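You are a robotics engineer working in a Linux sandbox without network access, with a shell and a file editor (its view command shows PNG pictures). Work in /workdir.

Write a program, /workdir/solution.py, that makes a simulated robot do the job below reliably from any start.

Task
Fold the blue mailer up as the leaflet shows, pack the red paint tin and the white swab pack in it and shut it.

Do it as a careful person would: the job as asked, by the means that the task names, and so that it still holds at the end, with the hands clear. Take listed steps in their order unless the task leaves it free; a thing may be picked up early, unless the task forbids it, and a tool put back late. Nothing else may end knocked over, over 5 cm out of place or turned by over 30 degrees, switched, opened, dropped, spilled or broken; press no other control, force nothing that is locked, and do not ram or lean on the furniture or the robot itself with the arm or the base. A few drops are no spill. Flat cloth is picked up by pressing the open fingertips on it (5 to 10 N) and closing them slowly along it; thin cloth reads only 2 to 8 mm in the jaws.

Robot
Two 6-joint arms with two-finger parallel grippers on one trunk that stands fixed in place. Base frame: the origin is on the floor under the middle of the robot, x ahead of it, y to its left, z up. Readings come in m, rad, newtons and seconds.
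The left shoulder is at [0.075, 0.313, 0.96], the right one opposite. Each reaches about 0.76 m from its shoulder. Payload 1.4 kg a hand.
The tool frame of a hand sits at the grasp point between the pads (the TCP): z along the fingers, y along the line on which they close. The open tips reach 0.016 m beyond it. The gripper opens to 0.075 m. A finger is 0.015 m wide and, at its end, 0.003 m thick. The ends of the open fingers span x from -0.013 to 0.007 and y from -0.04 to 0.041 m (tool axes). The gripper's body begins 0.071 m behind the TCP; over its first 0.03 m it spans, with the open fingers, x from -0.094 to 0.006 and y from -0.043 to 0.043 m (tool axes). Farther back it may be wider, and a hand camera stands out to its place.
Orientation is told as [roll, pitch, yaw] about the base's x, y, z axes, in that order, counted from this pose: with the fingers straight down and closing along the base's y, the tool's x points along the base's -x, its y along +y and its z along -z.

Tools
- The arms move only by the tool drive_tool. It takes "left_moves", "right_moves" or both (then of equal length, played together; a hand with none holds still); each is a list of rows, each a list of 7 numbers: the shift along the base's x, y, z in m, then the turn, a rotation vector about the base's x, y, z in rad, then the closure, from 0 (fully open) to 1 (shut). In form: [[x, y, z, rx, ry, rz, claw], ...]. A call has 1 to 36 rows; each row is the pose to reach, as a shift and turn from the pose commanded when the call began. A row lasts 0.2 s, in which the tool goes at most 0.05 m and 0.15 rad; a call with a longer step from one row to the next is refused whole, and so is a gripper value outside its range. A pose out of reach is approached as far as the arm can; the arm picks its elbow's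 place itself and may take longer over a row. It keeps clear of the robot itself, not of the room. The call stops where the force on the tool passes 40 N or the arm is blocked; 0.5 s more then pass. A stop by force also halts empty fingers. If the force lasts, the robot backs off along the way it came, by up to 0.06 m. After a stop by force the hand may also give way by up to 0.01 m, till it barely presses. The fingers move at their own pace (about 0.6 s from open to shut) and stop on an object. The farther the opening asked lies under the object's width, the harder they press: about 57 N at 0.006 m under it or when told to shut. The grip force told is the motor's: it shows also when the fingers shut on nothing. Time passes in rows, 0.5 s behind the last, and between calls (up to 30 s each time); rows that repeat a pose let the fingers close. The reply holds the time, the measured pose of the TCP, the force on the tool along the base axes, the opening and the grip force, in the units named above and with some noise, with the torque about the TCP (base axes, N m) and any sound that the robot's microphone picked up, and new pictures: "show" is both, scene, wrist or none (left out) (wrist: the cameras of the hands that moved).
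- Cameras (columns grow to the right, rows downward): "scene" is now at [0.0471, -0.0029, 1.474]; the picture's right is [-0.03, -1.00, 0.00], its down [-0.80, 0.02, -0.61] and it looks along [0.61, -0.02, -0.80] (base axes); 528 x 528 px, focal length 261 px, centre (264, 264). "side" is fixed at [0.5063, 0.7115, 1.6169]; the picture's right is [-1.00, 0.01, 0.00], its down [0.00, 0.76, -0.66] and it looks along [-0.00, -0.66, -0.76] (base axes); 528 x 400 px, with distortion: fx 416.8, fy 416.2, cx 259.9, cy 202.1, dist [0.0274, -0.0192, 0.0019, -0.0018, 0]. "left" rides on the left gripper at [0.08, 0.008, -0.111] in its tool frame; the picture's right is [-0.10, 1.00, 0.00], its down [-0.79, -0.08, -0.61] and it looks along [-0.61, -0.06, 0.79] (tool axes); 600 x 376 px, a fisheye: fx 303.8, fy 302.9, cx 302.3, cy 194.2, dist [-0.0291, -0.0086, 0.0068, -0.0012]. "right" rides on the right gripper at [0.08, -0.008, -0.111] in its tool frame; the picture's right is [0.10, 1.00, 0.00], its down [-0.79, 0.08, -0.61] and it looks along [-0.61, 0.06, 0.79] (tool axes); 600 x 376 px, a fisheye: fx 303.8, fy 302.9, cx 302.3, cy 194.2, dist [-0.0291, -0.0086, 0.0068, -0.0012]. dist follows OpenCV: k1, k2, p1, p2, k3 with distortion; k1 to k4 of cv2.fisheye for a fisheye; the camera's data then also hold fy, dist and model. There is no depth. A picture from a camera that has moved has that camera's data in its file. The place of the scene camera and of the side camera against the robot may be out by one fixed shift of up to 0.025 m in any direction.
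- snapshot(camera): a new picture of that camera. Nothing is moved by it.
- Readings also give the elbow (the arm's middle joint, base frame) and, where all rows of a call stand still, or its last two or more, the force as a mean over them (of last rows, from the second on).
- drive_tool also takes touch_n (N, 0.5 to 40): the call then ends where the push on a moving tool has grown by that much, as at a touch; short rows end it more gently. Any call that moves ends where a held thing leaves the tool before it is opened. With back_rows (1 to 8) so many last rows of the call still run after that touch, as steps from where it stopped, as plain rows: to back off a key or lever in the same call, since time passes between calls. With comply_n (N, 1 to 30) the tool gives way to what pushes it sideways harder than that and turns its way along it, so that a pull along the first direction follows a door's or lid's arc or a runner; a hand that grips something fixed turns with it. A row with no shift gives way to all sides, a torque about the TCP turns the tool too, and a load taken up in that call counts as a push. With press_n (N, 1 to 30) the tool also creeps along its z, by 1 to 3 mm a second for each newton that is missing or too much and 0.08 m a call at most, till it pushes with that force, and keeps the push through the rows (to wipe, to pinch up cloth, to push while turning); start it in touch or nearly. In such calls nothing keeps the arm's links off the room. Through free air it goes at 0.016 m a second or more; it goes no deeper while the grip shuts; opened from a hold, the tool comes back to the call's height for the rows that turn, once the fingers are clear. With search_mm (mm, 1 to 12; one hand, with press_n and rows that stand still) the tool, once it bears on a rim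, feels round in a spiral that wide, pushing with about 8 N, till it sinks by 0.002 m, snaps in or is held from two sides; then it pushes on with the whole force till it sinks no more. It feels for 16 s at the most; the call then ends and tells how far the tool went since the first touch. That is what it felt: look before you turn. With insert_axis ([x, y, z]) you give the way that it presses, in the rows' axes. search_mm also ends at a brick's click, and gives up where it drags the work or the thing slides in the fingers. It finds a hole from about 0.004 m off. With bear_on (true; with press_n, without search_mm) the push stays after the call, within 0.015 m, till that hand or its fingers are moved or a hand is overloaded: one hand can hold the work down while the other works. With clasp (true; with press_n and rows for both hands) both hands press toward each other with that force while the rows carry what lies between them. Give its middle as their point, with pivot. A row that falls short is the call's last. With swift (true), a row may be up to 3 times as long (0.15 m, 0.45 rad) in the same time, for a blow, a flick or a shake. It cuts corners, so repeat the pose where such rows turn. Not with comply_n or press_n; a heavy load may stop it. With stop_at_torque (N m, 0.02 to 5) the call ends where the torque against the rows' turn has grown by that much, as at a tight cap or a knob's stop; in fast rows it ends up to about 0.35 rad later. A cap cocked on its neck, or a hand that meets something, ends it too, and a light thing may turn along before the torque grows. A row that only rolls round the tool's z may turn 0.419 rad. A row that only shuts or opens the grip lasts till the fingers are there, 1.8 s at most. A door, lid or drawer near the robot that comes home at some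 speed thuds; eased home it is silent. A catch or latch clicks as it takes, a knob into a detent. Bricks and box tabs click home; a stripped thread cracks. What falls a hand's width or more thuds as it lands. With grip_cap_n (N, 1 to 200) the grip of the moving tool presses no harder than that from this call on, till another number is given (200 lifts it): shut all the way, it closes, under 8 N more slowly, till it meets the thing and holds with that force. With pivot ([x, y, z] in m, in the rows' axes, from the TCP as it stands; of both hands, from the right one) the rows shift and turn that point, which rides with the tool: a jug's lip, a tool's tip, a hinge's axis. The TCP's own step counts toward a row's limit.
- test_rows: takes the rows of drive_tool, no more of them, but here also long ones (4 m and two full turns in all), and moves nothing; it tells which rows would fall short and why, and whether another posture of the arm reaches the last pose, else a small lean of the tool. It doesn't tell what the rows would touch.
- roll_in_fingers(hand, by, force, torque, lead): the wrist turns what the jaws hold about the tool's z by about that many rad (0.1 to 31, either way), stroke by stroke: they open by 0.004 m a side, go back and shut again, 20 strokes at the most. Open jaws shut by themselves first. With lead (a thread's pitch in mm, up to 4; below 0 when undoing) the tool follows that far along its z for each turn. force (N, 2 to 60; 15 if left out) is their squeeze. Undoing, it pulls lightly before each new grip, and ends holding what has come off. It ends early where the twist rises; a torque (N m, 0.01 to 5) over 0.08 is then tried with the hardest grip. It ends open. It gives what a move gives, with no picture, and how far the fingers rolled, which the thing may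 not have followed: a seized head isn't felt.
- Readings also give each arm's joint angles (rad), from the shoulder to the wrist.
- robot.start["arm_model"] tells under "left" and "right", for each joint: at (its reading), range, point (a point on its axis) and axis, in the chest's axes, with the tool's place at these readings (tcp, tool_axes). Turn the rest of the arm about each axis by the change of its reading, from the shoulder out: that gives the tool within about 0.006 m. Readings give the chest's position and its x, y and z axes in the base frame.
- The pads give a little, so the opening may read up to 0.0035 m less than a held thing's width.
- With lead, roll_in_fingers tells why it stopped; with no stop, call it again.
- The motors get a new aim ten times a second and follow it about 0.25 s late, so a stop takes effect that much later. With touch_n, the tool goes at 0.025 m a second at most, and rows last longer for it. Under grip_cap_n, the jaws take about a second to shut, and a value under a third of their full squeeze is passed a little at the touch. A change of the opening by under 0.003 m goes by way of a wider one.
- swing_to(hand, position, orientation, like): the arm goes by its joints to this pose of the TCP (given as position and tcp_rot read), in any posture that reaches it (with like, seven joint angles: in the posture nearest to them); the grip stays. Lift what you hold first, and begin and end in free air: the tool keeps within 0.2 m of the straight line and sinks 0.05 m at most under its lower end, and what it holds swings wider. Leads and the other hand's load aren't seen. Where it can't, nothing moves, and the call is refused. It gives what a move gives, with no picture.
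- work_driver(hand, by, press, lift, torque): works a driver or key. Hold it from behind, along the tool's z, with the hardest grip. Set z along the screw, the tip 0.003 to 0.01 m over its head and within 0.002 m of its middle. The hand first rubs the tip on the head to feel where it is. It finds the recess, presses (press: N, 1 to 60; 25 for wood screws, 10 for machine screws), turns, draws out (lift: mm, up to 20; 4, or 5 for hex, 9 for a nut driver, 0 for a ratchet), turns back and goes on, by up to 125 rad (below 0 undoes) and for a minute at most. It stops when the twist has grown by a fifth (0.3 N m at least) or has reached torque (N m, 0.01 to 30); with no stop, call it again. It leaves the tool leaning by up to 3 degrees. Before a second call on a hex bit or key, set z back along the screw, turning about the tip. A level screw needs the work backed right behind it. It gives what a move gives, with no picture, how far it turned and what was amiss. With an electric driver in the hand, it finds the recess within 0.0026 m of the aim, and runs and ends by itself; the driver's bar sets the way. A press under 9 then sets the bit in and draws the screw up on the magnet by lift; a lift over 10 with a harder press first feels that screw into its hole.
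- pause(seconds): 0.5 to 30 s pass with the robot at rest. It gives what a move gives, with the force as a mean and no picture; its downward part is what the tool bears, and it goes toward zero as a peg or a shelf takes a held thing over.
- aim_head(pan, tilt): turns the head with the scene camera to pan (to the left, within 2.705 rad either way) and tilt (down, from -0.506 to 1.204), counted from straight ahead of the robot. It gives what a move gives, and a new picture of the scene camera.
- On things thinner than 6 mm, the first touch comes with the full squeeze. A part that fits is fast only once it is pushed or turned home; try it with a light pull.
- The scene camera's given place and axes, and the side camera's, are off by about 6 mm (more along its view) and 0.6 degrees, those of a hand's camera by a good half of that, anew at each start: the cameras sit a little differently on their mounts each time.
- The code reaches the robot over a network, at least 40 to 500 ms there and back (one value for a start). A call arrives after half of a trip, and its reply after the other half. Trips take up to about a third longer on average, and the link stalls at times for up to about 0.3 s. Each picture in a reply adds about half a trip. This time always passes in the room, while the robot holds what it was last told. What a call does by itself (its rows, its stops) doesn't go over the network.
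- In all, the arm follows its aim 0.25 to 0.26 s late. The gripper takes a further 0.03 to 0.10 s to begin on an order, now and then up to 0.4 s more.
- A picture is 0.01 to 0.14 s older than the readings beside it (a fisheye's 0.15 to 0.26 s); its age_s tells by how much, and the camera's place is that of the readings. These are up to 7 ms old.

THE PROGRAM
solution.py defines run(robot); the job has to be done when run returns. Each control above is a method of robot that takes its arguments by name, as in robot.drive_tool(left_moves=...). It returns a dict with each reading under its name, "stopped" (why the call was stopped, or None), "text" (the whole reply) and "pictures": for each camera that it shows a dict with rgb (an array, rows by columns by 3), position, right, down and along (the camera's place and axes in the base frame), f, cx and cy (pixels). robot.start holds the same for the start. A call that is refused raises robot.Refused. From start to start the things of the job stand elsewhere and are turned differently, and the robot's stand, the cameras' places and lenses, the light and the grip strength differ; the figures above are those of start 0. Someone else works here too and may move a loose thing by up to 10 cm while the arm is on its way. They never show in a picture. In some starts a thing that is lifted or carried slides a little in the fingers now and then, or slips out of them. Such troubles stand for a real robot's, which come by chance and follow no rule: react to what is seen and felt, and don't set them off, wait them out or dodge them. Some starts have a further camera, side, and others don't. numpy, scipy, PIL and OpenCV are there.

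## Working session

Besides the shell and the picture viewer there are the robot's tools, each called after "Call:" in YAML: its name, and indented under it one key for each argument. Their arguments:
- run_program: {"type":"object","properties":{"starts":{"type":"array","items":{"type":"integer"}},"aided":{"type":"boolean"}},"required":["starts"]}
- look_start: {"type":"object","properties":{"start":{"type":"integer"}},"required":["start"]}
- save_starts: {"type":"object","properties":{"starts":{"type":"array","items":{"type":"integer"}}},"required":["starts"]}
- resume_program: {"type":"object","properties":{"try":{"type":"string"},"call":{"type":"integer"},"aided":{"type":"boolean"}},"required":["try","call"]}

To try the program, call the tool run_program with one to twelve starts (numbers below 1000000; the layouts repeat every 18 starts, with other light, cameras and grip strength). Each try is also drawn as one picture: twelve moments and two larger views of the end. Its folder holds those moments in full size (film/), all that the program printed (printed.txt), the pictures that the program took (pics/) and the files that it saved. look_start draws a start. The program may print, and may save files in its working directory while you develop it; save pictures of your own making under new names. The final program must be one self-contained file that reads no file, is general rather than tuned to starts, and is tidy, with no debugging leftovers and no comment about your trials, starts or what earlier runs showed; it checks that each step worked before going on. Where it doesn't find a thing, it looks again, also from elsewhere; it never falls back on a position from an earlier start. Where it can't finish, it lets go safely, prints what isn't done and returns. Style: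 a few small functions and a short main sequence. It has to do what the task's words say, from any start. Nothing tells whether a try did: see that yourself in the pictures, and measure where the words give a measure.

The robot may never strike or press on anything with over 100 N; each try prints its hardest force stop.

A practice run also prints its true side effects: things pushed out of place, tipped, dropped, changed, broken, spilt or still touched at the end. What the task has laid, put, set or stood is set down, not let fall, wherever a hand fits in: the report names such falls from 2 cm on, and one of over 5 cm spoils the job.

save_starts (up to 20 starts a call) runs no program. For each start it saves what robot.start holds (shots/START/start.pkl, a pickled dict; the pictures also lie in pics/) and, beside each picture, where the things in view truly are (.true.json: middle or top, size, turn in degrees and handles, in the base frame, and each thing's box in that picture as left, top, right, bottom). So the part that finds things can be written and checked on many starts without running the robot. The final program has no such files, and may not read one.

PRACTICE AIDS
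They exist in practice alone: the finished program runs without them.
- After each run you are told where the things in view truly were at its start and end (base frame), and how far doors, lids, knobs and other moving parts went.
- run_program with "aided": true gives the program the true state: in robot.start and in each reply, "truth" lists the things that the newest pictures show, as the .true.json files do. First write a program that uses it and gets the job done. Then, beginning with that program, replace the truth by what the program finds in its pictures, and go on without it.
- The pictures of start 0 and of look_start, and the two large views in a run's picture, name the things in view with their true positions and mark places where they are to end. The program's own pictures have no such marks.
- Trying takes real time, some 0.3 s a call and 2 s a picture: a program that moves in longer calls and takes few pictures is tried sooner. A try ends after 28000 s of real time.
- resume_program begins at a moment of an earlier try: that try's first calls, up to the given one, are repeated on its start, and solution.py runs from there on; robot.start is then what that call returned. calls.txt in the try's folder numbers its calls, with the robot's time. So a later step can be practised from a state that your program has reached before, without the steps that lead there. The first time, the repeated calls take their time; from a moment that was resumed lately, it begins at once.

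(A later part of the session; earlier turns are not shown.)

```bash
cd /workdir; sed -n 451,880p dev/steps.py
```

```text
    if worker.belief.angles()['right wing'] > 36:
        lower_wing(worker)
    worker.move(speed=(30, 10, 4), right=[first.moved(6, 0, 40), first.moved(2, 0, 7), first])
    worker.move(speed=6, right=[first.moved(-40, 0, 0), first.moved(-78, 0, 1, force=(-2, 0, 1))])
    worker.move(speed=12, right=lid_path(range(20, 91, 10)))
    worker.snap('scene')
    worker.move(speed=15, right=unloaded(lid_path(range(80, 20, -10))))
    worker.move(left=unpress(worker, 'left'))


def overbend_back_wall(worker, from_aside):
    """Carry the lid on until the ears bear on the side panels, so that the back wall stays as steep as it can."""
    worker.move(speed=(30, 30, 10, 4), left=press((-152, 20 + max(0, 300 - distance(worker))), tool(0, 0, 38), 22))
    if from_aside:
        low = unloaded(lid_path([20]))[0]
        worker.move(speed=(30, 15), right=[low.moved(130, 10, 10), low])
    worker.move(speed=12, right=lid_path([*range(40, 141, 10), 146]))
    worker.snap('scene')
    path = unloaded(lid_path(range(130, 40, -10)))
    worker.move(speed=15, right=path)
    worker.move(right=[path[-1].moved(120, 10, 20), ASIDE], left=unpress(worker, 'left') + sided('left', [ASIDE]), hold=1)


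def shove(worker, room):
    """Push the mailer away from the robot by the foot of its back wall."""
    foot = against('back', 0, 73, {'back': worker.belief.angles()['back']}, tool(-90, 20, 20), face=-1)
    near, far = foot.moved(0, -14, 0), foot.moved(0, room, 0)
    worker.move(speed=(30, 15, 6, 15), left=[near.moved(-20, -10, 80), near, far, near, near.moved(-40, -10, 90)])
    worker.move(left=sided('left', [ASIDE]), hold=1)
    worker.belief.mean[Belief.POSE[0]] += room
    review(worker, *HANDS, shift=8, yaw=4)


def topple(worker, name):
    """The other hand lays the lid back, so that the base rears up and this one can get at the front wall."""
    other = OTHER[name]
    worker.move(speed=(30, 15, 12), **{other: sided(name, topple_path()), name: sided(name, [Way((215, -40, 190), tool(70, 20, -25), OPEN)])})
    worker.move(**{other: unpress(worker, other) + sided(other, [Way((220, 110, 150), tool(60, 20, -20))])}, hold=1)


def stand_front_wall(worker, name):
    """Take the front wall of the toppled mailer and lay the base down under it."""
    belief = worker.belief
    base = belief.angles()['base']
    hand = grasp_front(max(base, 58), 0).hand
    above, astride = (grasp_front(base, 0, OPEN, depth).but(hand=hand) for depth in (-30, 22))
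    go(worker, name, [above, astride], speed=(30, 15))
    go(worker, name, [astride.but(gap=0)], hold=2)
    if not pinches(worker, name):
        go(worker, name, [astride, above])
        raise Mishap('the front wall is not in the fingers')
    room = max(0, 300 - distance(worker))
    go(worker, name, [grasp_front(tipped, front, press=2).moved(0, room * np.interp(front, (37, 75), (0, 1)), 0) for tipped, front in (
        (base - 8, 18), (base - 17, 37), (base - 26, 54), (20, 75), (10, 90), (0, 105), (0, 88))], speed=12)
    belief.mean[Belief.POSE[0]] += room
    belief.expect('base', 0, 0.05)
    belief.expect('front', 88, 3)
    anchor(worker, name)


def straighten_back_wall(worker, name):
    """Push the back wall, which the folding has opened, upright again by the lid's flat wing."""
    path = [nudge(slope) for slope in (60, 75, 85, 95)]
    go(worker, name, unloaded([path[0].moved(90, 0, 30), path[0].moved(50, 10, 15)]) + path, speed=(30, 20, 20, 12))
    worker.snap('scene')
    go(worker, name, unloaded([path[1], path[0].moved(110, 0, 30)]), speed=(12, 20))


def prebend_side(worker, name):
    """With a fingertip under the side wall: bend it up once, so that it stays raised, and come back under it."""
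    path = raise_path()
    low = path[0].moved(40, 0, 0)
    work(worker, name, path, speed=12)
    work(worker, name, unloaded(path[-2::-1] + [low, low.moved(0, 20, 70)]), speed=15)
    worker.belief.expect(name + ' outer', 41, 5)
    straighten_back_wall(worker, name)
    go(worker, name, unloaded([low.moved(0, 20, 70), UNDER.moved(35, -5, 5), UNDER.moved(0, 0, 2)]), speed=(30, 20, 12))


def anchor(worker, name):
    """Note how the front wall sits in the hand that pinches it."""
    rot, shift = panel_frames(worker.belief.angles())['front']
    hand = worker.belief.frame()[1].T @ worker.arms[name].pose()[1]
    worker.holder, worker.pinch = name, Way((worker.tip(name) - shift) @ rot, rot.T @ hand)


def holding(worker, base=0, front=86, force=(0, 0, -7)):
    """Path point at which the holding hand keeps the base and the front wall at these angles."""
    rot, shift = panel_frames({'base': base, 'front': front})['front']
    return Way(rot @ worker.pinch.place + shift, rot @ worker.pinch.hand, 0, force)


def track(worker):
    """The mailer has gone along with the hand that holds it."""
    if not pinches(worker, worker.holder):
        raise Mishap('the mailer has slipped out of the fingers')
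    belief, pinch, (place, hand) = worker.belief, worker.pinch, worker.arms[worker.holder].pose()
    wall = hand @ pinch.hand.T
    across = wall[:, 0] @ belief.frame()[1]
    belief.mean[Belief.POSE[3]] += np.degrees(np.arctan2(across[1], across[0]))
    origin, frame = belief.frame()
    foot = np.array([pinch.place[0], -59, 0])
    belief.mean[Belief.POSE[:2]] += (place + hand @ TIP + wall @ (foot - pinch.place) - origin - frame @ foot)[:2]
    belief.loosen(1.5, 1)


def carry(worker):
    """Slide the held mailer to its work place, square to the robot."""
    worker.belief.mean[Belief.POSE[[0, 1, 3]]] = *worker.place, -90
    worker.move(speed=12, **{worker.holder: [holding(worker, force=(0, 0, 0))] * 2 + [holding(worker)]})
    track(worker)


def work(worker, name, path, front=86, **options):
    """One hand follows a path, while the other holds the front wall at this angle against the push."""
    path = sided(name, path)
    braced = [holding(worker, 0, front, -way.force * [0.7, 0.7, 0] - 7 * UP) for way in path]
    worker.move(**{name: path, worker.holder: braced}, **options)


def get_under_side(worker, name):
    """The holding hand tips the mailer back, so that a fingertip can slip under the side wall."""
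    free = (0, 0, 0)
    go(worker, name, [UNDER.moved(45, -10, 40)])
    worker.move(speed=(12, 20, 12), **{worker.holder: [holding(worker, 20, 78, free)],
                                       name: sided(name, [UNDER.moved(45, -10, 30), UNDER.moved(35, -5, 0), UNDER])})
    worker.move(speed=8, **{worker.holder: [holding(worker, force=free)] * 3 + [holding(worker)],
                            name: sided(name, [side_way(20, 0, -55, 2, v=-30)])})
    track(worker)


def fold_wing(worker, name, stiff):
    """One finger swings a wing of the lid round; with the other behind the lid, the hand then pinches it nearly flat.
    The lid gives way forward until the wing's crease does."""
    angles, path = worker.belief.angles(), []
    hand = tool(90, -2, -60)
    for angle in (0, 15, 30, 45, 60, 80, 100, 115, 130, 145, 158, 170):
        slopes = (103, 107, 104, 97, 90) if stiff else (90, 93, 94, 93, 90)
        radii = (45, 46, 45, 41, 41, 46) if stiff else (42, 41, 40, 38, 39, 46)
        slope, radius = blend(angle, (0, 15, 30, 60, 100, 140), (angles['back'] + angles['lid'], *slopes), radii)
        place, inward = on('right wing', 87 + radius, 196, {'back': 88, 'lid': slope - 88, 'right wing': angle})
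        gap = min(66, 3 + 46 * np.sin(np.radians(angle)) + max(0, 135 - angle) / 2 + 60 * (angle < 90))
        path.append(hint(Way(place - 1.5 * inward, hand, gap, 2.5 * inward * (0 < angle < 150), (0, gap / 2 + 1.5, 16)), right_wing=angle, lid=slope - 88))
    first = path[0].moved(0, 15, 0)
    wide = path[-1].moved(0, -54, 0, gap=OPEN, at=(0, OPEN / 2 + 1.5, 16))
    go(worker, name, [first.moved(50, -30, 5), first.moved(30, 0, 0), first])
    for part in (path[:3], path[3:5], path[5:8]):
        work(worker, name, part, speed=10)
        worker.snap(name)
    work(worker, name, path[8:], speed=8, hold=1)
    worker.snap(name, 'scene')
    go(worker, name, [wide, wide.moved(80, 0, 15), ASIDE.moved(0, 0, 30)], speed=(12, 25, 30), hold=1)
    worker.belief.expect(name + ' wing', 90, 8)
    worker.belief.expect('back', 88, 2)
    worker.belief.expect('lid', 3, 6)


def grasp_tuck(slope, lid, tuck, gap=0, out=0, push=0, drag=0):
    """The right hand astride the side edge of the tuck flap, pushing the lid forward and dragging it toward its hinge."""
    angles = {'back': slope, 'lid': lid, 'tuck': tuck}
    place, inward = on('tuck', 55 + out * 0.77, 278 + out * 0.64, angles)
    hand = turn([slope + lid + tuck - 90, 0, 0]) @ tool(90, 0, -50)
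    edge = on('tuck', 55 + out * 0.77, 239 + out * 0.64, angles)[0]
    force = panel_frames(angles)['lid'][0] @ [0, -drag, push]
    return hint(Way(edge + 1.5 * inward, hand, gap, force, TIP + (edge - place) @ hand), lid=lid, tuck=tuck)


def fold_tuck(worker, name, peak=112):
    """Pinch the tuck flap and bend it over."""
    slope, lid, tuck = (worker.belief.angles()[crease] for crease in ('back', 'lid', 'tuck'))
    beside, astride = (grasp_tuck(slope, lid, tuck, 60, out) for out in (45, 0))
    go(worker, name, [beside.moved(70, -20, -40), beside, astride], speed=(30, 25, 12))
    go(worker, name, [astride.but(gap=0)], hold=2)
    if not pinches(worker, name):
        raise Mishap('the tuck flap is not in the fingers')
    work(worker, name, [grasp_tuck(slope, -angle * 0.29, angle) for angle in np.linspace(tuck + 15, peak, 7)], speed=10, hold=1)
    worker.snap(name, 'scene')
    work(worker, name, [grasp_tuck(slope, lid, tuck) for lid, tuck in ((-22, 90), (-10, 70), (0, 62))], speed=12)


def crease_lid(worker, name):
    """Bend the lid forward by the pinched tuck flap, so that it stays leaning."""
    go(worker, name, [grasp_tuck(90, lid, min(58, 68 - lid), push=push, drag=6)
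                      for lid, push in ((0, 0), (12, 1), (24, 2.5), (34, 3), (44, 2.5))], speed=10, hold=1)
    worker.snap('side')
    go(worker, name, [grasp_tuck(90, lid, 72 - lid, drag=drag) for lid, drag in ((36, 4), (26, 4), (16, 4), (16, 0))], speed=10, hold=1)
    clear = grasp_tuck(90, 16, 54, 24, 55)
    go(worker, name, [grasp_tuck(90, 16, 54, 24), clear, clear.moved(70, 0, 0), ASIDE], speed=(8, 15, 30), hold=1)


def on_lid(lid, gap):
    """The right hand pushing with its rear fingertip on the lid, which leans forward by this angle."""
    place, inward = on('lid', 0, 214, {'back': 90, 'lid': lid})
    return hint(Way(place, tool(90, 8, -15), gap, 2 * inward, (0, -gap / 2, 16)), lid=lid)


def on_tuck(lid, tuck, squeeze=0, push=0, depth=27):
    """The open right hand with its front fingertip on the tuck flap, squeezing it toward the lid's hinge and pushing
    the lid forward. The finger's pad is set so that the flap lies flat on it when it is folded just far enough."""
    angles = {'back': 88, 'lid': lid + 2, 'tuck': tuck}
    place = on('tuck', 8, 239 + depth, angles)[0]
    out = place - on('lid', 8, 124, angles)[0]
    out /= np.linalg.norm(out)
    hand = turn([max(lid, 47) - 69, 0, 0]) @ tool(90, 0, -32)
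    return hint(Way(place, hand, OPEN, push * cross([1, 0, 0], out) - squeeze * out, (6, OPEN / 2, 16)), **angles)


BACKSTOP = against('back', 2, 106, {'back': 90}, tool(15, -13, -66))
BEHIND = [BACKSTOP.moved(150, 20, 25, hand=tool(35, 10, -50)), BACKSTOP.moved(70, 22, 8, hand=tool(20, -5, -62)),
          BACKSTOP.moved(0, 15, 0)]


def backed(worker, path, hold=1):
    """The right hand follows a path, while the left stands behind the back wall, so that the mailer stays."""
    braced = [BACKSTOP.but(force=(0, -0.6 * max(0, way.force[1]), 0)) for way in path]
    worker.move(speed=5, hold=hold, right=path, left=sided('left', braced))
    worker.snap('side', 'right')


def lead_in_tuck(worker):
    """Fold the tuck flap round and lead its edge in behind the front wall. The springy card pushes
    the fingers off their path, so each step starts from where the lid has got to."""
    angles = worker.belief.angles()
    first, tuck = on_tuck(angles['back'] + angles['lid'] - 90, angles['tuck'], depth=32), max(70, angles['tuck'])
    worker.move(speed=(30, 25, 10), right=[first.moved(130, -10, 40, hand=tool(85, 0, -30)), first.moved(10, -8, 24), first])
    backed(worker, [on_tuck(39, tuck, 2.5, 1, 32), on_tuck(44, 94, 5, 1, 30)])
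    lid, lead = 47, 0
    for _ in range(10):
        way = on_tuck(lid, 111, 8, 1.3)
        forward = on_tuck(lid + 1, 111).place - way.place
        backed(worker, [way.moved(*lead * forward)])
        reached = lid + (worker.tip('right', way.at) - way.place) @ forward / (forward @ forward)
        worker.p('WEDGE', round(lid), round(reached), round(lead), worker.tip('right', way.at) - way.place)
        if reached > 68:
            backed(worker, [on_tuck(reached, 104, 1, 1.5).moved(*lead * forward / 2)], hold=0)
            return
        lid, lead = min(72, reached + 7), np.clip(lead + 0.7 * (lid - reached), -10, 10)
    raise Mishap('the tuck flap does not go in')


def shut_lid(worker):
    """Lead the tuck flap in and push the lid home."""
    go(worker, 'left', [*BEHIND, BACKSTOP], speed=(30, 25, 20, 8))
    lead_in_tuck(worker)
    home = on_lid(92, 20)
    backed(worker, [on_lid(73, 40), on_lid(77, 40)], hold=0)
    backed(worker, [on_lid(83, 20), home, home.but(force=(0, 0, -4))], hold=2)
    worker.move(speed=(5, 5, 15, 30), right=unloaded([home.moved(0, 0, w) for w in (0, 20, 140)] + [ASIDE.moved(0, 0, 80)]))
    go(worker, 'left', [*BEHIND[::-1], ASIDE], speed=(10, 25, 30), hold=1)


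def release_front(worker):
    name, above = worker.holder, grasp_front(0, 90, 30, -25)
    if worker.arms[name].force.any():
        worker.move(**{name: [holding(worker, force=(0, 0, 0))]}, hold=1)
    worker.move(**{name: [worker.here(name).but(gap=30)]}, hold=1)
    go(worker, name, [above, above.moved(50, 0, 40), ASIDE], speed=(12, 25, 30), hold=1)
    worker.holder = None
    worker.belief.expect('front', 85, 2)


def reachable(worker, name, way):
    """Whether a hand gets to a path point, with its camera clear of the robot's trunk."""
    (origin, frame), arm = worker.frame(), worker.arms[name]
    place, hand = origin + frame @ (way.place - way.hand @ way.at), frame @ way.hand
    nearest = min((place + hand @ [100, y, z])[0] for y in (-26, 26) for z in (-100, -140))
    return nearest > 180 and arm.inverse(place, hand, arm.goal)[1] < 3


def item_grasp(spot, height, lean=0, tilt=0, along=0, gap=OPEN):
    """The hand astride an item at spot (u, v, direction), `along` from its middle toward the hand's camera."""
    spin = turn((spot[2] - 90) * UP)
    hand = spin @ tool(0, lean, tilt)
    return Way([*spot[:2], height + 3.5 + rest_height(hand, 62)] + spin @ [0, -along, 0], hand, gap)


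def hover(way):
    return way.moved(*(35 * UP - 35 * way.hand[:, 2]))


def plan_grasp(worker, name, item, spot):
    """The most upright grasp within reach, if there is one: its path point, and its lean, tilt and `along`."""
    choices = [(flip + skew, lean, tilt, along, abs(lean - 22) / 10 + abs(tilt) / 4 + abs(skew) / 7 + along / 20)
               for flip in (0, 180) for skew in (0, -15, 15) for lean in (-20, -10, 0, 12, 22, 31, 40, 48)
               for tilt in (0, -10, 10) for along in (0, ITEMS[item][0] / 5)]
    for swing, *grip, _ in sorted(choices, key=lambda choice: choice[-1]):
        way = item_grasp(np.add(spot, [0, 0, swing]), 0, *grip)
        if reachable(worker, name, way) and reachable(worker, name, hover(way)):
            return way, grip
    return None, None


def draw_in(worker, name, item, spot):
    """Press on an item that no grasp reaches and slide it to a better distance from the arm."""
    origin, frame = worker.frame()
    out = ([*spot[:2], 0] - (worker.arms[name].points[0] - origin) @ frame) * [1, 1, 0]
    far = np.linalg.norm(out)
    out /= far
    for lean in (25, 38, 48, 54, 10, -10):
        hand = turn(np.degrees(np.arctan2(-out[0], out[1])) * UP) @ tool(0, lean, 0)
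        way = Way([*spot[:2], ITEMS[item][2] + rest_height(hand, 20)] - 8 * out, hand, 20)
        if reachable(worker, name, way) and reachable(worker, name, way.moved(0, 0, 30)):
            near = way.moved(*np.clip(470 - far, -80, 80) * out)
            worker.move(speed=(30, 8, 8, 8, 8, 20), **{name: [
                way.moved(0, 0, 30), way, way.but(force=-5 * UP), near.but(force=-5 * UP), near, near.moved(0, 0, 60)]})
            worker.move(**{name: lookout(name)}, hold=1)
            return
    raise Trouble(f'the {item} lies out of reach')


def lookout(name, u=250, v=70):
    return sided(name, [Way((u, v, 120), tool(20, 15, 0), OPEN)])


def locate(worker, item, name):
    """Where an item lies on the desk; if the head camera does not show it, look again from elsewhere."""
    for view in (None, (250, 70), (190, 20), (300, 150)):
        if view:
            worker.move(**{name: lookout(name, *view)}, hold=1)
        for camera in ('scene', *[name] * bool(view)):
            spot = find_item(worker, worker.picture(camera), item)
            if spot:
                return spot
    return None


def grasp(worker, name, item, way):
    """Close the hand on an item and lift it a little; let go again if it is not in the fingers."""
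    worker.move(speed=(20, 10), **{name: [way.moved(0, 0, 30), way]})
    worker.move(**{name: [way.but(gap=0)]}, hold=4, grip_cap_n=25)
    worker.move(speed=10, **{name: [way.moved(0, 0, 18, gap=0)]})
    if holds(worker, name, item):
        return True
    worker.move(speed=10, **{name: [way.but(gap=worker.arms[name].gap), way, way, hover(way)]}, grip_cap_n=200)
    return False


def pick(worker, name, item):
    """Take an item from the desk, checking from close above that it still lies where it was seen.
    Returns how the hand holds it."""
    spot = None
    for _ in range(8):
        if not spot:
            spot = locate(worker, item, name)
            if not spot:
                raise Trouble(f'the {item} is not to be seen')
            worker.move(**{name: lookout(name)})
        way, grip = plan_grasp(worker, name, item, spot)
        if way:
            worker.move(**{name: [hover(way)]}, hold=1)
            guess, spot = spot, find_item(worker, worker.picture(name), item)
            worker.p('ITEM', item, np.array(guess), np.array(spot or 0.0), grip)
            if not spot or np.hypot(*np.subtract(spot, guess)[:2]) > 25 or abs((spot[2] - guess[2] + 90) % 180 - 90) > 20:
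                continue
            way, grip = plan_grasp(worker, name, item, spot)
        if not way:
            worker.p('DRAW IN', item, np.array(spot))
            draw_in(worker, name, item, spot)
        elif grasp(worker, name, item, way):
            return grip
        spot = None
    raise Trouble(f'the {item} cannot be picked up')


def holds(worker, name, item):
    if worker.dry: return True
    return abs(worker.arms[name].width - ITEMS[item][1]) < 7


def set_down(worker, name, item, way):
    """Lower the item until it lies flat. One that has swung round in the fingers lands on its end:
    then the hand draws it over that end."""
    way, length = way.but(gap=0), ITEMS[item][0]
    toward = way.hand[:, 0] * [1, 1, 0] / np.linalg.norm(way.hand[:2, 0])
    worker.move(speed=(10, 4), **{name: [way.moved(0, 0, w) for w in (6, -2)]}, hold=1)
    for _ in range(3):
        high = worker.tip(name)[2] - way.place[2]
        if high < 16 or not holds(worker, name, item):
            return
        worker.p('ON END', high)
        away = -0.3 * length * toward
        worker.move(speed=8, hold=1, **{name: [
            way.moved(*(high + 12) * UP), way.moved(*away + (high + 12) * UP), way.moved(*away + high * UP, force=(0, 0, -10)),
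            way.moved(*0.5 * high * UP, force=(0, 0, -8)), way.moved(0, 0, -2)]})


def put(worker, name, item, way, route):
    """Carry the item along a route, set it down and draw the hand up. Returns whether it was still held."""
    worker.move(speed=20, **{name: [point.but(gap=0) for point in route]}, hold=1)
    if holds(worker, name, item):
        set_down(worker, name, item, way)
    if worker.dry: o, f = worker.frame(); SPOTS[item] = (o + f @ way.place, np.degrees(np.arctan2(*(f @ way.hand[:, 0])[1::-1])))
    held, here = holds(worker, name, item), worker.here(name).but(gap=ITEMS[item][1] + 10)
    worker.move(**{name: [here]}, hold=2, grip_cap_n=200)
    worker.move(speed=(12, 25), **{name: [here.moved(0, 0, 25), here.but(place=[*here.place[:2], max(110, here.place[2] + 25)])]})
    return held


def park(worker, name, item):
    """Lay an item beside the mailer, where no hand passes low and it is easy to reach."""
    (origin, frame), (middle, axes) = worker.frame(), worker.belief.frame()
    blank = (np.concatenate([outline[0] for outline in OUTLINES]) @ axes.T + middle - origin) @ frame
    out = max([315, *(SIDE[name] * blank[np.abs(blank[:, 1] - 125) < 80, 0] + 58)])
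    lean, _, along = pick(worker, name, item)
    way = item_grasp((SIDE[name] * out, 125, 90), 0, lean, 0, along)
    return put(worker, name, item, way, [way.moved(0, 0, 20)])


def pack(worker, name, item, height):
    """Lay an item lengthwise in the mailer, at this height. It comes in high and from the front, clear of the lid's
    wing, and the hand leans away from the lid."""
    s, (lean, _, along) = SIDE[name], pick(worker, name, item)
    if not 0 <= lean < 35:
        way = item_grasp((s * 260, 60, 90), 0, lean, 0, along)
        put(worker, name, item, way, [way.moved(0, 0, 20)])
        return False
    beside = item_grasp((s * 230, -15, 90 + 80 * s), 0, lean, 0, along)
    high = ITEMS[item][0] / 2 + 76
    worker.move(speed=20, **{name: [beside.moved(0, 0, w, gap=0) for w in (20, high)]}, hold=1)
    review(worker, OTHER[name], shift=2, yaw=1)
    way = item_grasp((0, 2, 90 + 90 * s), height + 2, lean, 0, along)
    way = way.but(hand=turn([7, 0, 0]) @ way.hand)
    route = [way.but(place=(s * 140, -25, high)), way.but(place=(s * 20, -20, high)), way.moved(0, -3, 75)]
    held = put(worker, name, item, way, route)
    worker.snap(name, 'scene')
    go(worker, name, [ASIDE.moved(-70, -25, 10), AWAY], hold=1)
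    review(worker, *HANDS, shift=4)
    spot = locate(worker, item, name)
    worker.p('PACKED', item, held, spot and np.array(spot))
    return abs(spot[0]) < 80 and abs(spot[1]) < 55 if spot else held
```

```bash
cd /workdir; sed -n 304,402p dev/core.py; cat dev/devx.py; cat dev/build.py
```

```text
        fall = (chroma[:, 6:-10] - chroma[:, 10:-6]) * (blue[:, 3:-13] > 0.5)
        fall *= (np.maximum(ground[:, 13:-3], ground[:, 16:]) > 0.5) * (np.abs(span[8:-8]) <= reach[:, None])
        best = (fall / (1 + (span[8:-8] / reach[:, None]) ** 2)).argmax(1)
        return span[8:-8][best], fall.max(1) > 5


class Belief:
    """Kalman estimate of the arms' and cameras' errors, the mailer's pose and its crease angles."""
    CAMERA = {'left': np.arange(12), 'right': np.arange(12, 24), 'scene': np.arange(24, 30)}
    SHAKE, TRUNK, POSE = np.arange(30, 36), np.arange(36, 42), np.arange(42, 46)
    BLEED = {'left': 46, 'right': 47, 'scene': 48}
    ANGLES = np.arange(49, 49 + len(CREASES))

    def __init__(self):
        hand = [0.3] * 3 + [3, 3, 5] + [2, 1, 1, 3, 2, 2.5]
        scene, trunk = [0.7] * 3 + [14] * 3, [0.5, 0.7, 3, 4, 4, 4]
        spread = hand * 2 + scene + [0] * 6 + trunk + [0, 0, 20, 0] + [0.15, 0.15, 0.3] + [0.05] * len(CREASES)
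        self.mean, self.cov = np.zeros(len(spread)), np.diag(np.square(spread))
        self.mean[self.POSE] = 400, 0, 740, -90
        self.mean[list(self.BLEED.values())] = 0.1, 0.1, 1.2
        self.mean[self.TRUNK[1]] = 0.7
        self.random = np.random.default_rng(0)

    def angles(self, x=None):
        return dict(zip(CREASES, (self.mean if x is None else x)[self.ANGLES]))

    def from_room(self, place, axes, x):
        """A pose in the room, in the frame that the arms stand in."""
        swing, chest = turn(x[self.TRUNK[:3]]), 960 * UP
        return swing @ (place - chest) + chest + x[self.TRUNK[3:]], swing @ axes

    def frame(self, x=None):
        """Origin and axes of the mailer: u to its right, v toward its lid, w up."""
        x = self.mean if x is None else x
        return self.from_room(x[self.POSE[:3]], turn(x[self.POSE[3]] * UP), x)

    def reset(self, index, value, spread):
        self.cov[index, :] = self.cov[:, index] = 0
        self.mean[index], self.cov[index, index] = value, np.square(spread)

    def expect(self, crease, angle, spread):
        self.reset(self.ANGLES[CREASES.index(crease)], angle, spread)

    def loosen(self, shift, yaw):
        index = self.POSE[[0, 1, 3]]
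        self.cov[index, index] += np.square([shift, shift, yaw])

    def camera(self, picture, x=None):
        x = self.mean if x is None else x
        errors = x[self.CAMERA[picture.name]]
        if picture.arm:
            return picture.camera(errors + np.r_[np.zeros(6), x[self.SHAKE]])
        place, axes = picture.camera(errors)
        place, axes = self.from_room(place, axes.T, x)
        return place, axes.T

    def pixels(self, picture, x, outward=0):
        """Where the outlines of the panels' visible faces lie in a picture."""
        place, axes = self.camera(picture, x)
        origin, frame = self.frame(x)
        eye, points = (place - origin) @ frame, []
        for (rot, shift), (flat, normals, _) in zip(panel_frames(self.angles(x)).values(), OUTLINES):
            face = 1.5 * np.clip((eye - shift) @ rot[:, 2] / 1.5, -1, 1)
            points.append((flat + outward * normals + face * UP) @ rot.T + shift)
        return picture.project(np.concatenate(points) @ frame.T + origin, place, axes)

    def overlap(self, picture, x):
        return float(picture.vote[picture.cover(self.pixels(picture, x), 0.5) > 0].sum())

    def search(self, pictures, root, rounds=7, count=70):
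        """Rough fit: the state, in units of its spread, at which the panels best cover the blue."""
        centre, width, best = np.zeros(len(root)), 1.0, (-np.inf, None)
        for _ in range(rounds):
            tries = centre + width * self.random.standard_normal((count, len(root)))
            tries[0] = centre
            scores = np.array([sum(self.overlap(p, self.mean + root @ z) for p in pictures) for z in tries])
            order = np.argsort(-scores)
            best = max(best, (scores[order[0]], tries[order[0]]), key=lambda pair: pair[0])
            centre, width = (tries[order[:5]].mean(0) + best[1]) / 2, width * 0.65
        return best[1]

    def sweep(self, pictures):
        """Rough fit of the mailer's pose and of its loose creases, one after the other."""
        spread, start = np.sqrt(np.diag(self.cov)), self.mean.copy()
        loose = [i for i in np.r_[self.POSE[[0, 1, 3]], self.ANGLES] if spread[i] > 1.5]
        sizes = [np.sqrt(np.sum(picture.vote > 0) + 500) for picture in pictures]

        def score(x):
            doubt = 0.1 * np.sum(((x - start)[loose] / spread[loose]) ** 2)
            return sum(self.overlap(picture, x) / size for picture, size in zip(pictures, sizes)) - doubt

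        best = score(self.mean)
        for width, count in ((3, 12), (2, 8), (0.8, 4), (0.4, 4), (0.2, 2), (0.1, 2)):
            for i in sorted(loose, key=lambda i: -spread[i] * (1 + (i in self.POSE))):
                if width * spread[i] > 1.2:
                    tries = self.mean + np.outer(np.linspace(-width, width, count) * spread[i], np.arange(len(start)) == i)
                    scores = [score(x) for x in tries]
                    if max(scores) > best:
                        best, self.mean = max(scores), tries[np.argmax(scores)]


# ---------------------------------------------------------------- dev hooks
import pickle, time
cv2.setNumThreads(1); T0 = time.time()
np.set_printoptions(precision=1, suppress=True, linewidth=200)
_Worker = Worker
class Worker(_Worker):
    def __init__(s, robot):
        s.out = open('out.txt', 'w'); s.states = {}; s.pics = []; s.t = robot.start['time']; s.dry = 'DRY' in globals(); s.tr = {}; s.misses = {}; s.clicks = 0; s.cams = ['scene', 'left', 'right'] + ['side'] * ('side' in robot.start['pictures'])
        if 'STATE' in globals():
            s.robot = robot; d = pickle.loads(STATE[min(STATE, key=lambda k: abs(k - s.t))]); s.arms = {}; s.belief = Belief(); n = len(d['B'][0]); s.belief.mean[:n], s.belief.cov[:n, :n] = d['B']
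            for h in HANDS: s.arms[h] = Arm.__new__(Arm); s.arms[h].__dict__.update(d[h])
            s.place, s.placed, s.reply = (380, 0), True, robot.start; s.__dict__.update(d.get('extra', {}))
            if hasattr(s, 'pinch_'): s.pinch = Way(**s.pinch_)
        else: _Worker.__init__(s, robot)
        s.truth(robot.start)
        if not hasattr(s, 'holder'): s.holder = None
        if s.dry:
          for t in DRY_TRUTH: s.tr.setdefault(t['name'], t)
          SPOTS.update({k: (np.array(s.tr[n]['centre']) * 1000, s.tr[n]['yaw']) for k, n in (('tin', 'red paint tin'), ('swab pack', 'white swab pack'))})
    def p(s, *a): print(*a, file=s.out, flush=True)
    def truth(s, r):
        t = r.get('truth') or []
        s.seen = {x['name']: x for x in (t['things'] if isinstance(t, dict) else t)}; s.tr.update(s.seen)
    def save(s):
        if s.dry: return
        ex = {k: v for k, v in s.__dict__.items() if k in ('memo','holder','place','placed','variant','loose')}
        if getattr(s, 'pinch', None): ex['pinch_'] = vars(s.pinch)
        s.states[round(s.t, 1)] = pickle.dumps(dict(B=(s.belief.mean, s.belief.cov), extra=ex, **{h: s.arms[h].__dict__ for h in HANDS}))
        if not s.__dict__.get('sf'): s.sf = open('states.pkl', 'wb')
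        pickle.dump({round(s.t, 1): s.states.pop(round(s.t, 1))}, s.sf); s.sf.flush()
    def note_miss(s, name, miss):
        if miss > 1: s.misses[name] = max(s.misses.get(name, 0), miss)
    def send(s, rows, options):
        try: done = _Worker.send(s, rows, options); err = None
        except Trouble as e: err = e
        r = s.reply; s.t = r['time']; fr = s.frame()[1]
        f = lambda v: ','.join('%.0f' % x for x in v).replace('-0', '0'); line = f't={s.t:.1f}/{time.time() - T0:.0f}'
        for h in rows[0]:
            w = s.here(h); a = s.arms[h]; held = h == getattr(s, 'holder', None) and len(rows[0]) > 1
            line += f" {h[0].upper()}" + ('' if held else f" {f(s.tip(h, w.at))}") + f" e {f(s.tip(h, w.at) - w.place)}" + ('' if held else f" F {f(-np.array(r[h + '_contact_force']) @ fr)} w{a.width:.1f}") + (' MISS %.0f' % s.misses.pop(h) if h in s.misses else '')
        s.p(line)
        extra = [l[:230] for l in r['text'].split('\n') if l and not l.startswith(('left_', 'right_', 'time', 'chest', 'head', 'stops so far', 'left joints', 'right joints', 'stopped in'))]
        if extra or r['stopped']: s.p('   >>', (r['stopped'] or '')[:200], extra)
        s.save()
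        if err: raise err
        if time.time() > globals().get('GUARD', 1e12): raise Trouble('wall clock')
        return done
    def picture(s, name):
        if s.dry: return None
        r = s.robot.snapshot(camera=name); s.truth(r); s.last_pic = p = Picture(name, r['pictures'][name], s.arms.get(name))
        s.pics.append(p); s.allseen.update(s.seen); return p
    allseen = {}; oldT = {}
    def note_fit(s, support, agreement): s.fits.append('%s%.2f' % (str(support).replace(' ', ''), agreement))
    def angles_true(s):
        d = {n[12:].replace(' wall', '').replace(' lid wing', ' wing').replace(' flap', ''): t['now'] for n, t in s.allseen.items() if 'now' in t}
        if 'blue mailer' in s.allseen: d['base'] = s.allseen['blue mailer'].get('tilt', 0)
        return d
    def look(s, *cams, **kw):
        if s.dry:
            for k, v in s.belief.angles().items():
                if 'wing' in k and v == 60: s.belief.expect(k, 90, 2)
            s.pictures = []; return True
        s.allseen = {}; s.pics = []; s.fits = []; before = (s.belief.mean.copy(), s.belief.cov.copy())
        sup = _Worker.look(s, *cams, **kw); m = s.allseen.get('blue mailer', {}); T = s.angles_true(); A = s.belief.angles()
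        s.p('LOOK %.0f' % s.t, ''.join(c[0] for c in cams), *s.fits, s.belief.mean[Belief.POSE[[0, 1, 3]]].round(), 'T', *[round(x * 1000) for x in m.get('centre', [])[:2]], m.get('yaw'), ' '.join(f"{''.join(x[0] for x in k.split()) if ' ' in k else k}={A[k]:.0f}/{T[k]:.0f}" for k in CREASES if k in T and (abs(A[k] - T[k]) > 4 or abs(T[k] - s.oldT.get(k, 0)) > 2))); s.oldT.update(T)
        s.n = getattr(s, 'n', 0) + 1
        pickle.dump(dict(before=before, after=s.belief.mean, T=T, m=m, kw=kw, pics=[(p.name, p.data, dict(p.arm.__dict__) if p.arm else None) for p in s.pics]), open(f'look{s.t:06.1f}_{s.n}.pkl', 'wb'))
        s.save(); return sup
    def snap(s, *cams):
        if s.dry: return
        s.allseen = {}
        for c in [c if c in s.cams else 'scene' for c in cams]: s.truth(s.robot.snapshot(camera=c)); s.allseen.update(s.seen)
        m = s.allseen.get('blue mailer', {})
        T = s.angles_true(); old = s.oldT; new = {k: v for k, v in sorted(T.items()) if abs(v - old.get(k, 0)) > 2}; old.update(new)
        s.p('SNAP %.0f' % s.t, *[round(x * 1000) for x in m.get('centre', [])[:2]], m.get('yaw'), ' '.join(f"{''.join(x[0] for x in k.split()) if ' ' in k else k}={v:.0f}" for k, v in new.items()))
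_find_blank = find_blank
def find_blank(w):
    if w.dry:
        m = w.tr['blue mailer']; w.belief.mean[Belief.POSE] = m['centre'][0] * 1000, m['centre'][1] * 1000, 740, m['yaw']; return True
    ok = _find_blank(w); m = w.tr.get('blue mailer', {}); w.p('FIND', ok, w.belief.mean[Belief.POSE], m.get('centre'), m.get('yaw')); return ok

if 'DRY' in globals(): Belief.fit_mount = lambda *a: None
HINT = {}
def hint(way, **angles):
    HINT[tuple(np.round(np.abs(way.place), 3))] = {k.replace('_', ' '): v for k, v in angles.items()}; return way

if 'DRY' in globals():
    SPOTS = {}
    def find_item(worker, picture, item, height=0):
        o, f = worker.frame(); p, yaw = SPOTS[item]; q = (p - o) @ f
        return q[0], q[1], yaw - np.degrees(np.arctan2(f[1, 0], f[0, 0]))

FIRST, LAST = int(globals().get('FIRST', 0)), int(globals().get('LAST', 99))
# python3 dev/build.py EXP [RUN TIME]... [GUARD=minutes] [FIRST=n] [LAST=n] -> solution.py = core + devx + steps + EXP
import sys,pickle,glob,os,time
rd=lambda n: open(f'/workdir/dev/{n}.py').read()
opt=dict(a.split('=') for a in sys.argv[1:] if '=' in a); args=[a for a in sys.argv[1:] if '=' not in a]
src=rd('core')+rd('devx'); states={}
for run,t in zip(args[1::2],args[2::2]):
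    d=sorted(glob.glob(f'/workdir/runs/{run}*'))[0]; st={}; f=open(d+'/states.pkl','rb')
    try:
        while 1: st.update(pickle.load(f))
    except EOFError: pass
    t=float(t); k=min(st,key=lambda x:abs(x-t)); states[k]=st[k]
    print(os.path.basename(d),k,[l.strip() for l in open(d+'/calls.txt') if abs(float(l.split()[1])-k)<0.11])
if states: src+=f'\nSTATE={states!r}\n'
for k,v in opt.items(): src+=f"\n{k} = {time.time()+60*float(v) if k=='GUARD' else v}\n"
open('/workdir/solution.py','w').write(src+rd('steps')+'\n'+'\n'.join(rd(n) for n in args[0].split('+')))
```

```bash
cd /workdir; for s in 34 45; do echo "#### $s"; grep -v '^t=' runs/083_start$s/out.txt | cut -c1-170 | head -90; done
```

```text
#### 34
FIND True [ 322.7 -102.5  734.9  -84.3] [0.321, -0.111, 0.741] -84.0
LOOK 4 lr [191,196]0.99 [ 327. -120.  -84.] T 321 -111 -84.0 
LOOK 8 lr [226,205]0.99 [ 329. -112.  -84.] T 321 -111 -84.0 
LOOK 13 lr [121,104]0.99 [ 329. -112.  -84.] T 321 -111 -84.0 
LOOK 16 lr [130,133]0.99 [ 327. -113.  -84.] T 321 -111 -84.0 
ITEM tin [-232.2  124.3  165.4] [-237.2  124.3  166. ] [22, 0, 0]
ITEM swab pack [311.7  15.5  33.7] [320.   15.4  34.2] [22, 0, 0]
LOOK 60 lrs [134,129,261]0.96 [ 328. -112.  -84.] T 321 -111 -84.0 
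== raise_back_wall
SPAN -3
LOOK 70 lrs [158,174,234]0.97 [ 320. -104.  -89.] T 314 -103 -89.0 
SPAN -7
NOW 10
NOW 27
NOW 90
SNAP 82 307 -123 -90.0 rw=108
LOOK 84 rs [73,228]0.95 [ 309. -123.  -86.] T 303 -122 -86.0 rw=58/57
SNAP 97 303 -122 -86.0 rw=22
SNAP 107 305 -120 -84.0 back=83 lid=8 rw=37
   >>  ["left hand out of reach, approached as far as the arm can: row 27 (row 27: the arm would meet the robot's body; short by 0.004 m and 0.017 rad)"]
MISHAP a hand was stopped
LOOK 136 lrs [171,164,193]0.97 [ 309. -117.  -84.] T 302 -116 -84.0 
   >>  ["left hand out of reach, approached as far as the arm can: row 25 (row 25: the arm would meet the robot's body; short by 0.015 m and 0.052 rad)"]
MISHAP a hand was stopped
LOOK 159 lrs [170,155,188]0.97 [ 311. -118.  -84.] T 304 -118 -84.0 
   >>  ["left hand out of reach, approached as far as the arm can: row 24 (row 24: the arm would meet the robot's body; short by 0.012 m and 0.035 rad)"]
MISHAP a hand was stopped
LOOK 182 lrs [174,156,192]0.97 [ 311. -121.  -83.] T 304 -120 -83.0 
   >>  ["left hand out of reach, approached as far as the arm can: row 24 (row 24: the arm would meet the robot's body; short by 0.01 m and 0.035 rad)"]
MISHAP a hand was stopped
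LOOK 206 lrs [188,158,192]0.97 [ 312. -124.  -83.] T 305 -124 -83.0 
TROUBLE the back wall is not raised
#### 45
FIND True [ 292.4   28.1  741.9 -127.2] [0.291, 0.026, 0.741] -127.0
LOOK 4 lr [176,154]0.99 [ 281.   10. -127.] T 291 26 -127.0 
LOOK 9 lr [220,184]0.99 [ 282.   26. -127.] T 291 26 -127.0 
LOOK 14 lr [87,121]0.99 [ 283.   25. -127.] T 291 26 -127.0 
LOOK 18 lr [105,105]0.99 [ 278.   26. -127.] T 291 26 -127.0 
ITEM tin [-336.5   67.4   61.6] [-337.2   71.    61.4] [22, 0, 0]
ITEM swab pack [271. -44. 104.] [272.7 -49.6 103.2] [-20, 0, 0]
LOOK 59 lrs [116,143,187]0.97 [ 280.   28. -127.] T 291 26 -127.0 
== raise_back_wall
SPAN -2
LOOK 72 lrs [151,176,216]0.97 [288.   3. -93.] T 300 1 -93.0 
SPAN -8
NOW 16
NOW 33
SNAP 84 297 4 -94.0 rw=31
LOOK 86 rs [82,229]0.96 [284.   9. -95.] T 295 7 -95.0 rw=8/12
SNAP 104 300 10 -91.0 back=90 lid=4 rw=25
SNAP 122 300 11 -91.0 back=141 lbe=-8 lid=12 rbe=-7
LOOK 136 lrs [140,130,186]0.97 [288.  13. -91.] T 300 11 -91.0 lbe=0/-1 rbe=0/-1
== raise_front_wall
LOOK 147 lrs [122,124,195]0.97 [306.  13. -91.] T 318 10 -92.0 rw=17/25
LOOK 160 lrs [180,190,192]0.94 [306.  11. -91.] T 344 8 -91.0 rw=17/25 base=59/59
LOOK 174 rs [217,258]0.95 [319.   3. -91.] T 331 -1 -92.0 front=92/92 back=0/2 base=0/0
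== fold_ears right
   >> stopped in row 12 (right hand): the force on the tool passed its limit at 52 N (the readings are from after the stop); the commanded pose is now the measured one []
MISHAP a hand was stopped
LOOK 192 lrs [153,26,59]0.83 [136,28,61]0.83 [342.  26. -98.] T 333 27 -97.0 front=74/50 rbe=36/0 rw=17/25 base=0/26
DISAGREE
MISHAP the front wall is not in the fingers
LOOK 216 lrs [100,119,177]0.96 [321.  -0. -91.] T 332 -3 -91.0 front=54/49 rfe=8/0 base=0/8
LOOK 223 rs [210,146]0.96 [315.  -0. -92.] T 323 -4 -92.0 front=90/80 back=-0/10 rfe=8/0 base=0/8
   >> stopped in row 13 (right hand): the force on the tool passed its limit at 49 N (the readings are from after the stop); the commanded pose is now the measured one []
MISHAP a hand was stopped
LOOK 243 lrs [138,55,87]0.84 [136,59,93]0.84 [327.  30. -99.] T 330 14 -96.0 front=78/50 rfe=6/0 rbe=-13/0 rw=18/25 base=0/25
DISAGREE
MISHAP the front wall is not in the fingers
LOOK 267 lrs [93,90,133]0.83 [93,90,132]0.83 [319.  13. -97.] T 332 7 -97.0 front=74/50 rfe=15/0 rbe=-5/0 rw=18/25 base=0/24
DISAGREE
TROUBLE the right ears are not folded in
```

```bash
cd /workdir; for s in 46; do echo "#### $s"; grep -v '^t=' runs/083_start$s/out.txt | cut -c1-170 | sed -n '/== fold_ears left/,$p' | head -70; done; for s in 31; do echo "#### $s"; grep -v '^t=' runs/083_start$s/out.txt | cut -c1-170 | sed -n '/== shut/,$p' | head -50; done
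```

```text
#### 46
== fold_ears left
LOOK 190 ls [191,247]0.95 [357.  -1. -91.] T 348 0 -91.0 front=88/87 rfe=79/88
SNAP 202 343 -2 -91.0 back=43 front=85 lbe=172
SNAP 214 346 -3 -92.0 back=48 lbe=90 lfe=166
LOOK 217 ls [159,240]0.94 [355.  -3. -92.] T 346 -3 -92.0 lfe=72/85 rfe=79/88
== roll_side left True
LOOK 220 ls [99,238]0.95 [350.  -3. -90.] T 343 -3 -90.0 front=87/82 lfe=68/85 rfe=79/88
   >>  ["left hand out of reach, approached as far as the arm can: row 5 (row 5: the arm would meet the robot's body; short by 0.006 m and 0.0 rad)"]
MISHAP a hand was stopped
   >> stopped in row 3 (left hand): the arm was blocked; the commanded pose is now the measured one ["left hand out of reach, approached as far as the arm can: row 3 (row
   >>  ["left hand out of reach, approached as far as the arm can: row 2 (row 2: the arm would meet the robot's body; short by 0.012 m and 0.0 rad)", 'the left forearm le
   >>  ['the left forearm leant on something, up to 10 N']
LOOK 239 lrs [102,80,94]0.81 [100,79,93]0.81 [361.  -6. -84.] T 358 -5 -84.0 front=102/48 back=26/50 lfe=68/85 rfe=79/88 base=0/24
DISAGREE
MISHAP the front wall is not in the fingers
LOOK 260 lrs [102,107,192]0.93 [391.  33. -84.] T 382 34 -84.0 front=40/40 lfe=78/85 lw=39/0 base=0/0
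MISHAP the front wall is not in the fingers
LOOK 281 lrs [101,106,196]0.91 [99,108,196]0.91 [455.  46. -76.] T 448 46 -76.0 front=37/37 lw=15/0 rfe=84/84
MISHAP the front wall is not in the fingers
LOOK 304 lrs [122,109,226]0.93 [493.  58. -67.] T 485 59 -67.0 lw=47/0
TROUBLE the left side wall is not locked
#### 31
== shut
SNAP 666 383 -2 -91.0 back=89 lid=53 tuck=69
SNAP 668 385 -3 -90.0 lid=57 tuck=82
WEDGE 47 48 0 [ 5.2 -7.9  2.4]
SNAP 671 386 -3 -89.0 lid=64
WEDGE 55 55 -1 [ 6.3 -7.1  2.7]
SNAP 674 389 -5 -88.0 lid=72
WEDGE 62 62 -1 [ 9.1 -4.4  1.8]
SNAP 676 389 -5 -88.0 lid=78 tuck=70
WEDGE 69 68 0 [10.3 -6.3  2.2]
SNAP 679 389 -5 -88.0 lid=80 tuck=64
WEDGE 72 70 0 [ 9.7 -7.   5. ]
SNAP 681 389 -5 -88.0 lid=82 tuck=56
SNAP 685 386 -4 -88.0 tuck=51
SNAP 688 387 -4 -88.0 lid=87 tuck=27
LOOK 700 lrs [60,156,309]0.95 [386.  -5. -88.] T 387 -4 -88.0 lid=57/54 tuck=35/41
SNAP 700 387 -4 -88.0 
AGAIN the lid is not shut
SNAP 714 386 -4 -87.0 lid=61 tuck=44
SNAP 717 386 -4 -87.0 base=6 lid=70
WEDGE 47 50 0 [ 5.7 -4.2 -4.9]
SNAP 720 387 -4 -87.0 lid=77
WEDGE 57 57 -2 [11.2 -1.1  0.6]
SNAP 722 391 -7 -84.0 base=0
WEDGE 64 65 -2 [12.9 -3.  -0.8]
SNAP 725 391 -7 -84.0 lid=85
WEDGE 72 70 -3 [12.7 -2.1  2.9]
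SNAP 728 390 -7 -84.0 
SNAP 731 388 -7 -84.0 lid=82
SNAP 735 388 -7 -84.0 lid=87 tuck=25
LOOK 746 lrs [57,157,327]0.95 [387.  -8. -84.] T 388 -6 -84.0 lid=58/54 tuck=35/41
SNAP 746 388 -6 -84.0 
AGAIN the lid is not shut
SNAP 761 382 -7 -84.0 lid=59
SNAP 763 373 -8 -84.0 lid=55
WEDGE 47 48 0 [ 10.8  35.9 -22.1]
SNAP 766 371 -9 -84.0 
WEDGE 55 53 -1 [ 10.5  44.4 -13. ]
SNAP 769 371 -9 -84.0 lid=59
WEDGE 60 57 1 [ 8.8 48.3 -7. ]
SNAP 771 370 -9 -84.0 lid=63
WEDGE 64 60 3 [ 7.  50.8 -3.8]
SNAP 774 370 -9 -84.0 
WEDGE 67 64 5 [ 3.5 58.2 -2.4]
SNAP 777 369 -9 -84.0 
WEDGE 71 67 8 [ 1.8 63.9  1. ]
SNAP 779 369 -9 -84.0 
WEDGE 72 69 10 [-0.6 67.1  1.8]
SNAP 782 333 -12 -86.0 lid=76
SNAP 786 294 -11 -94.0 lid=73
```

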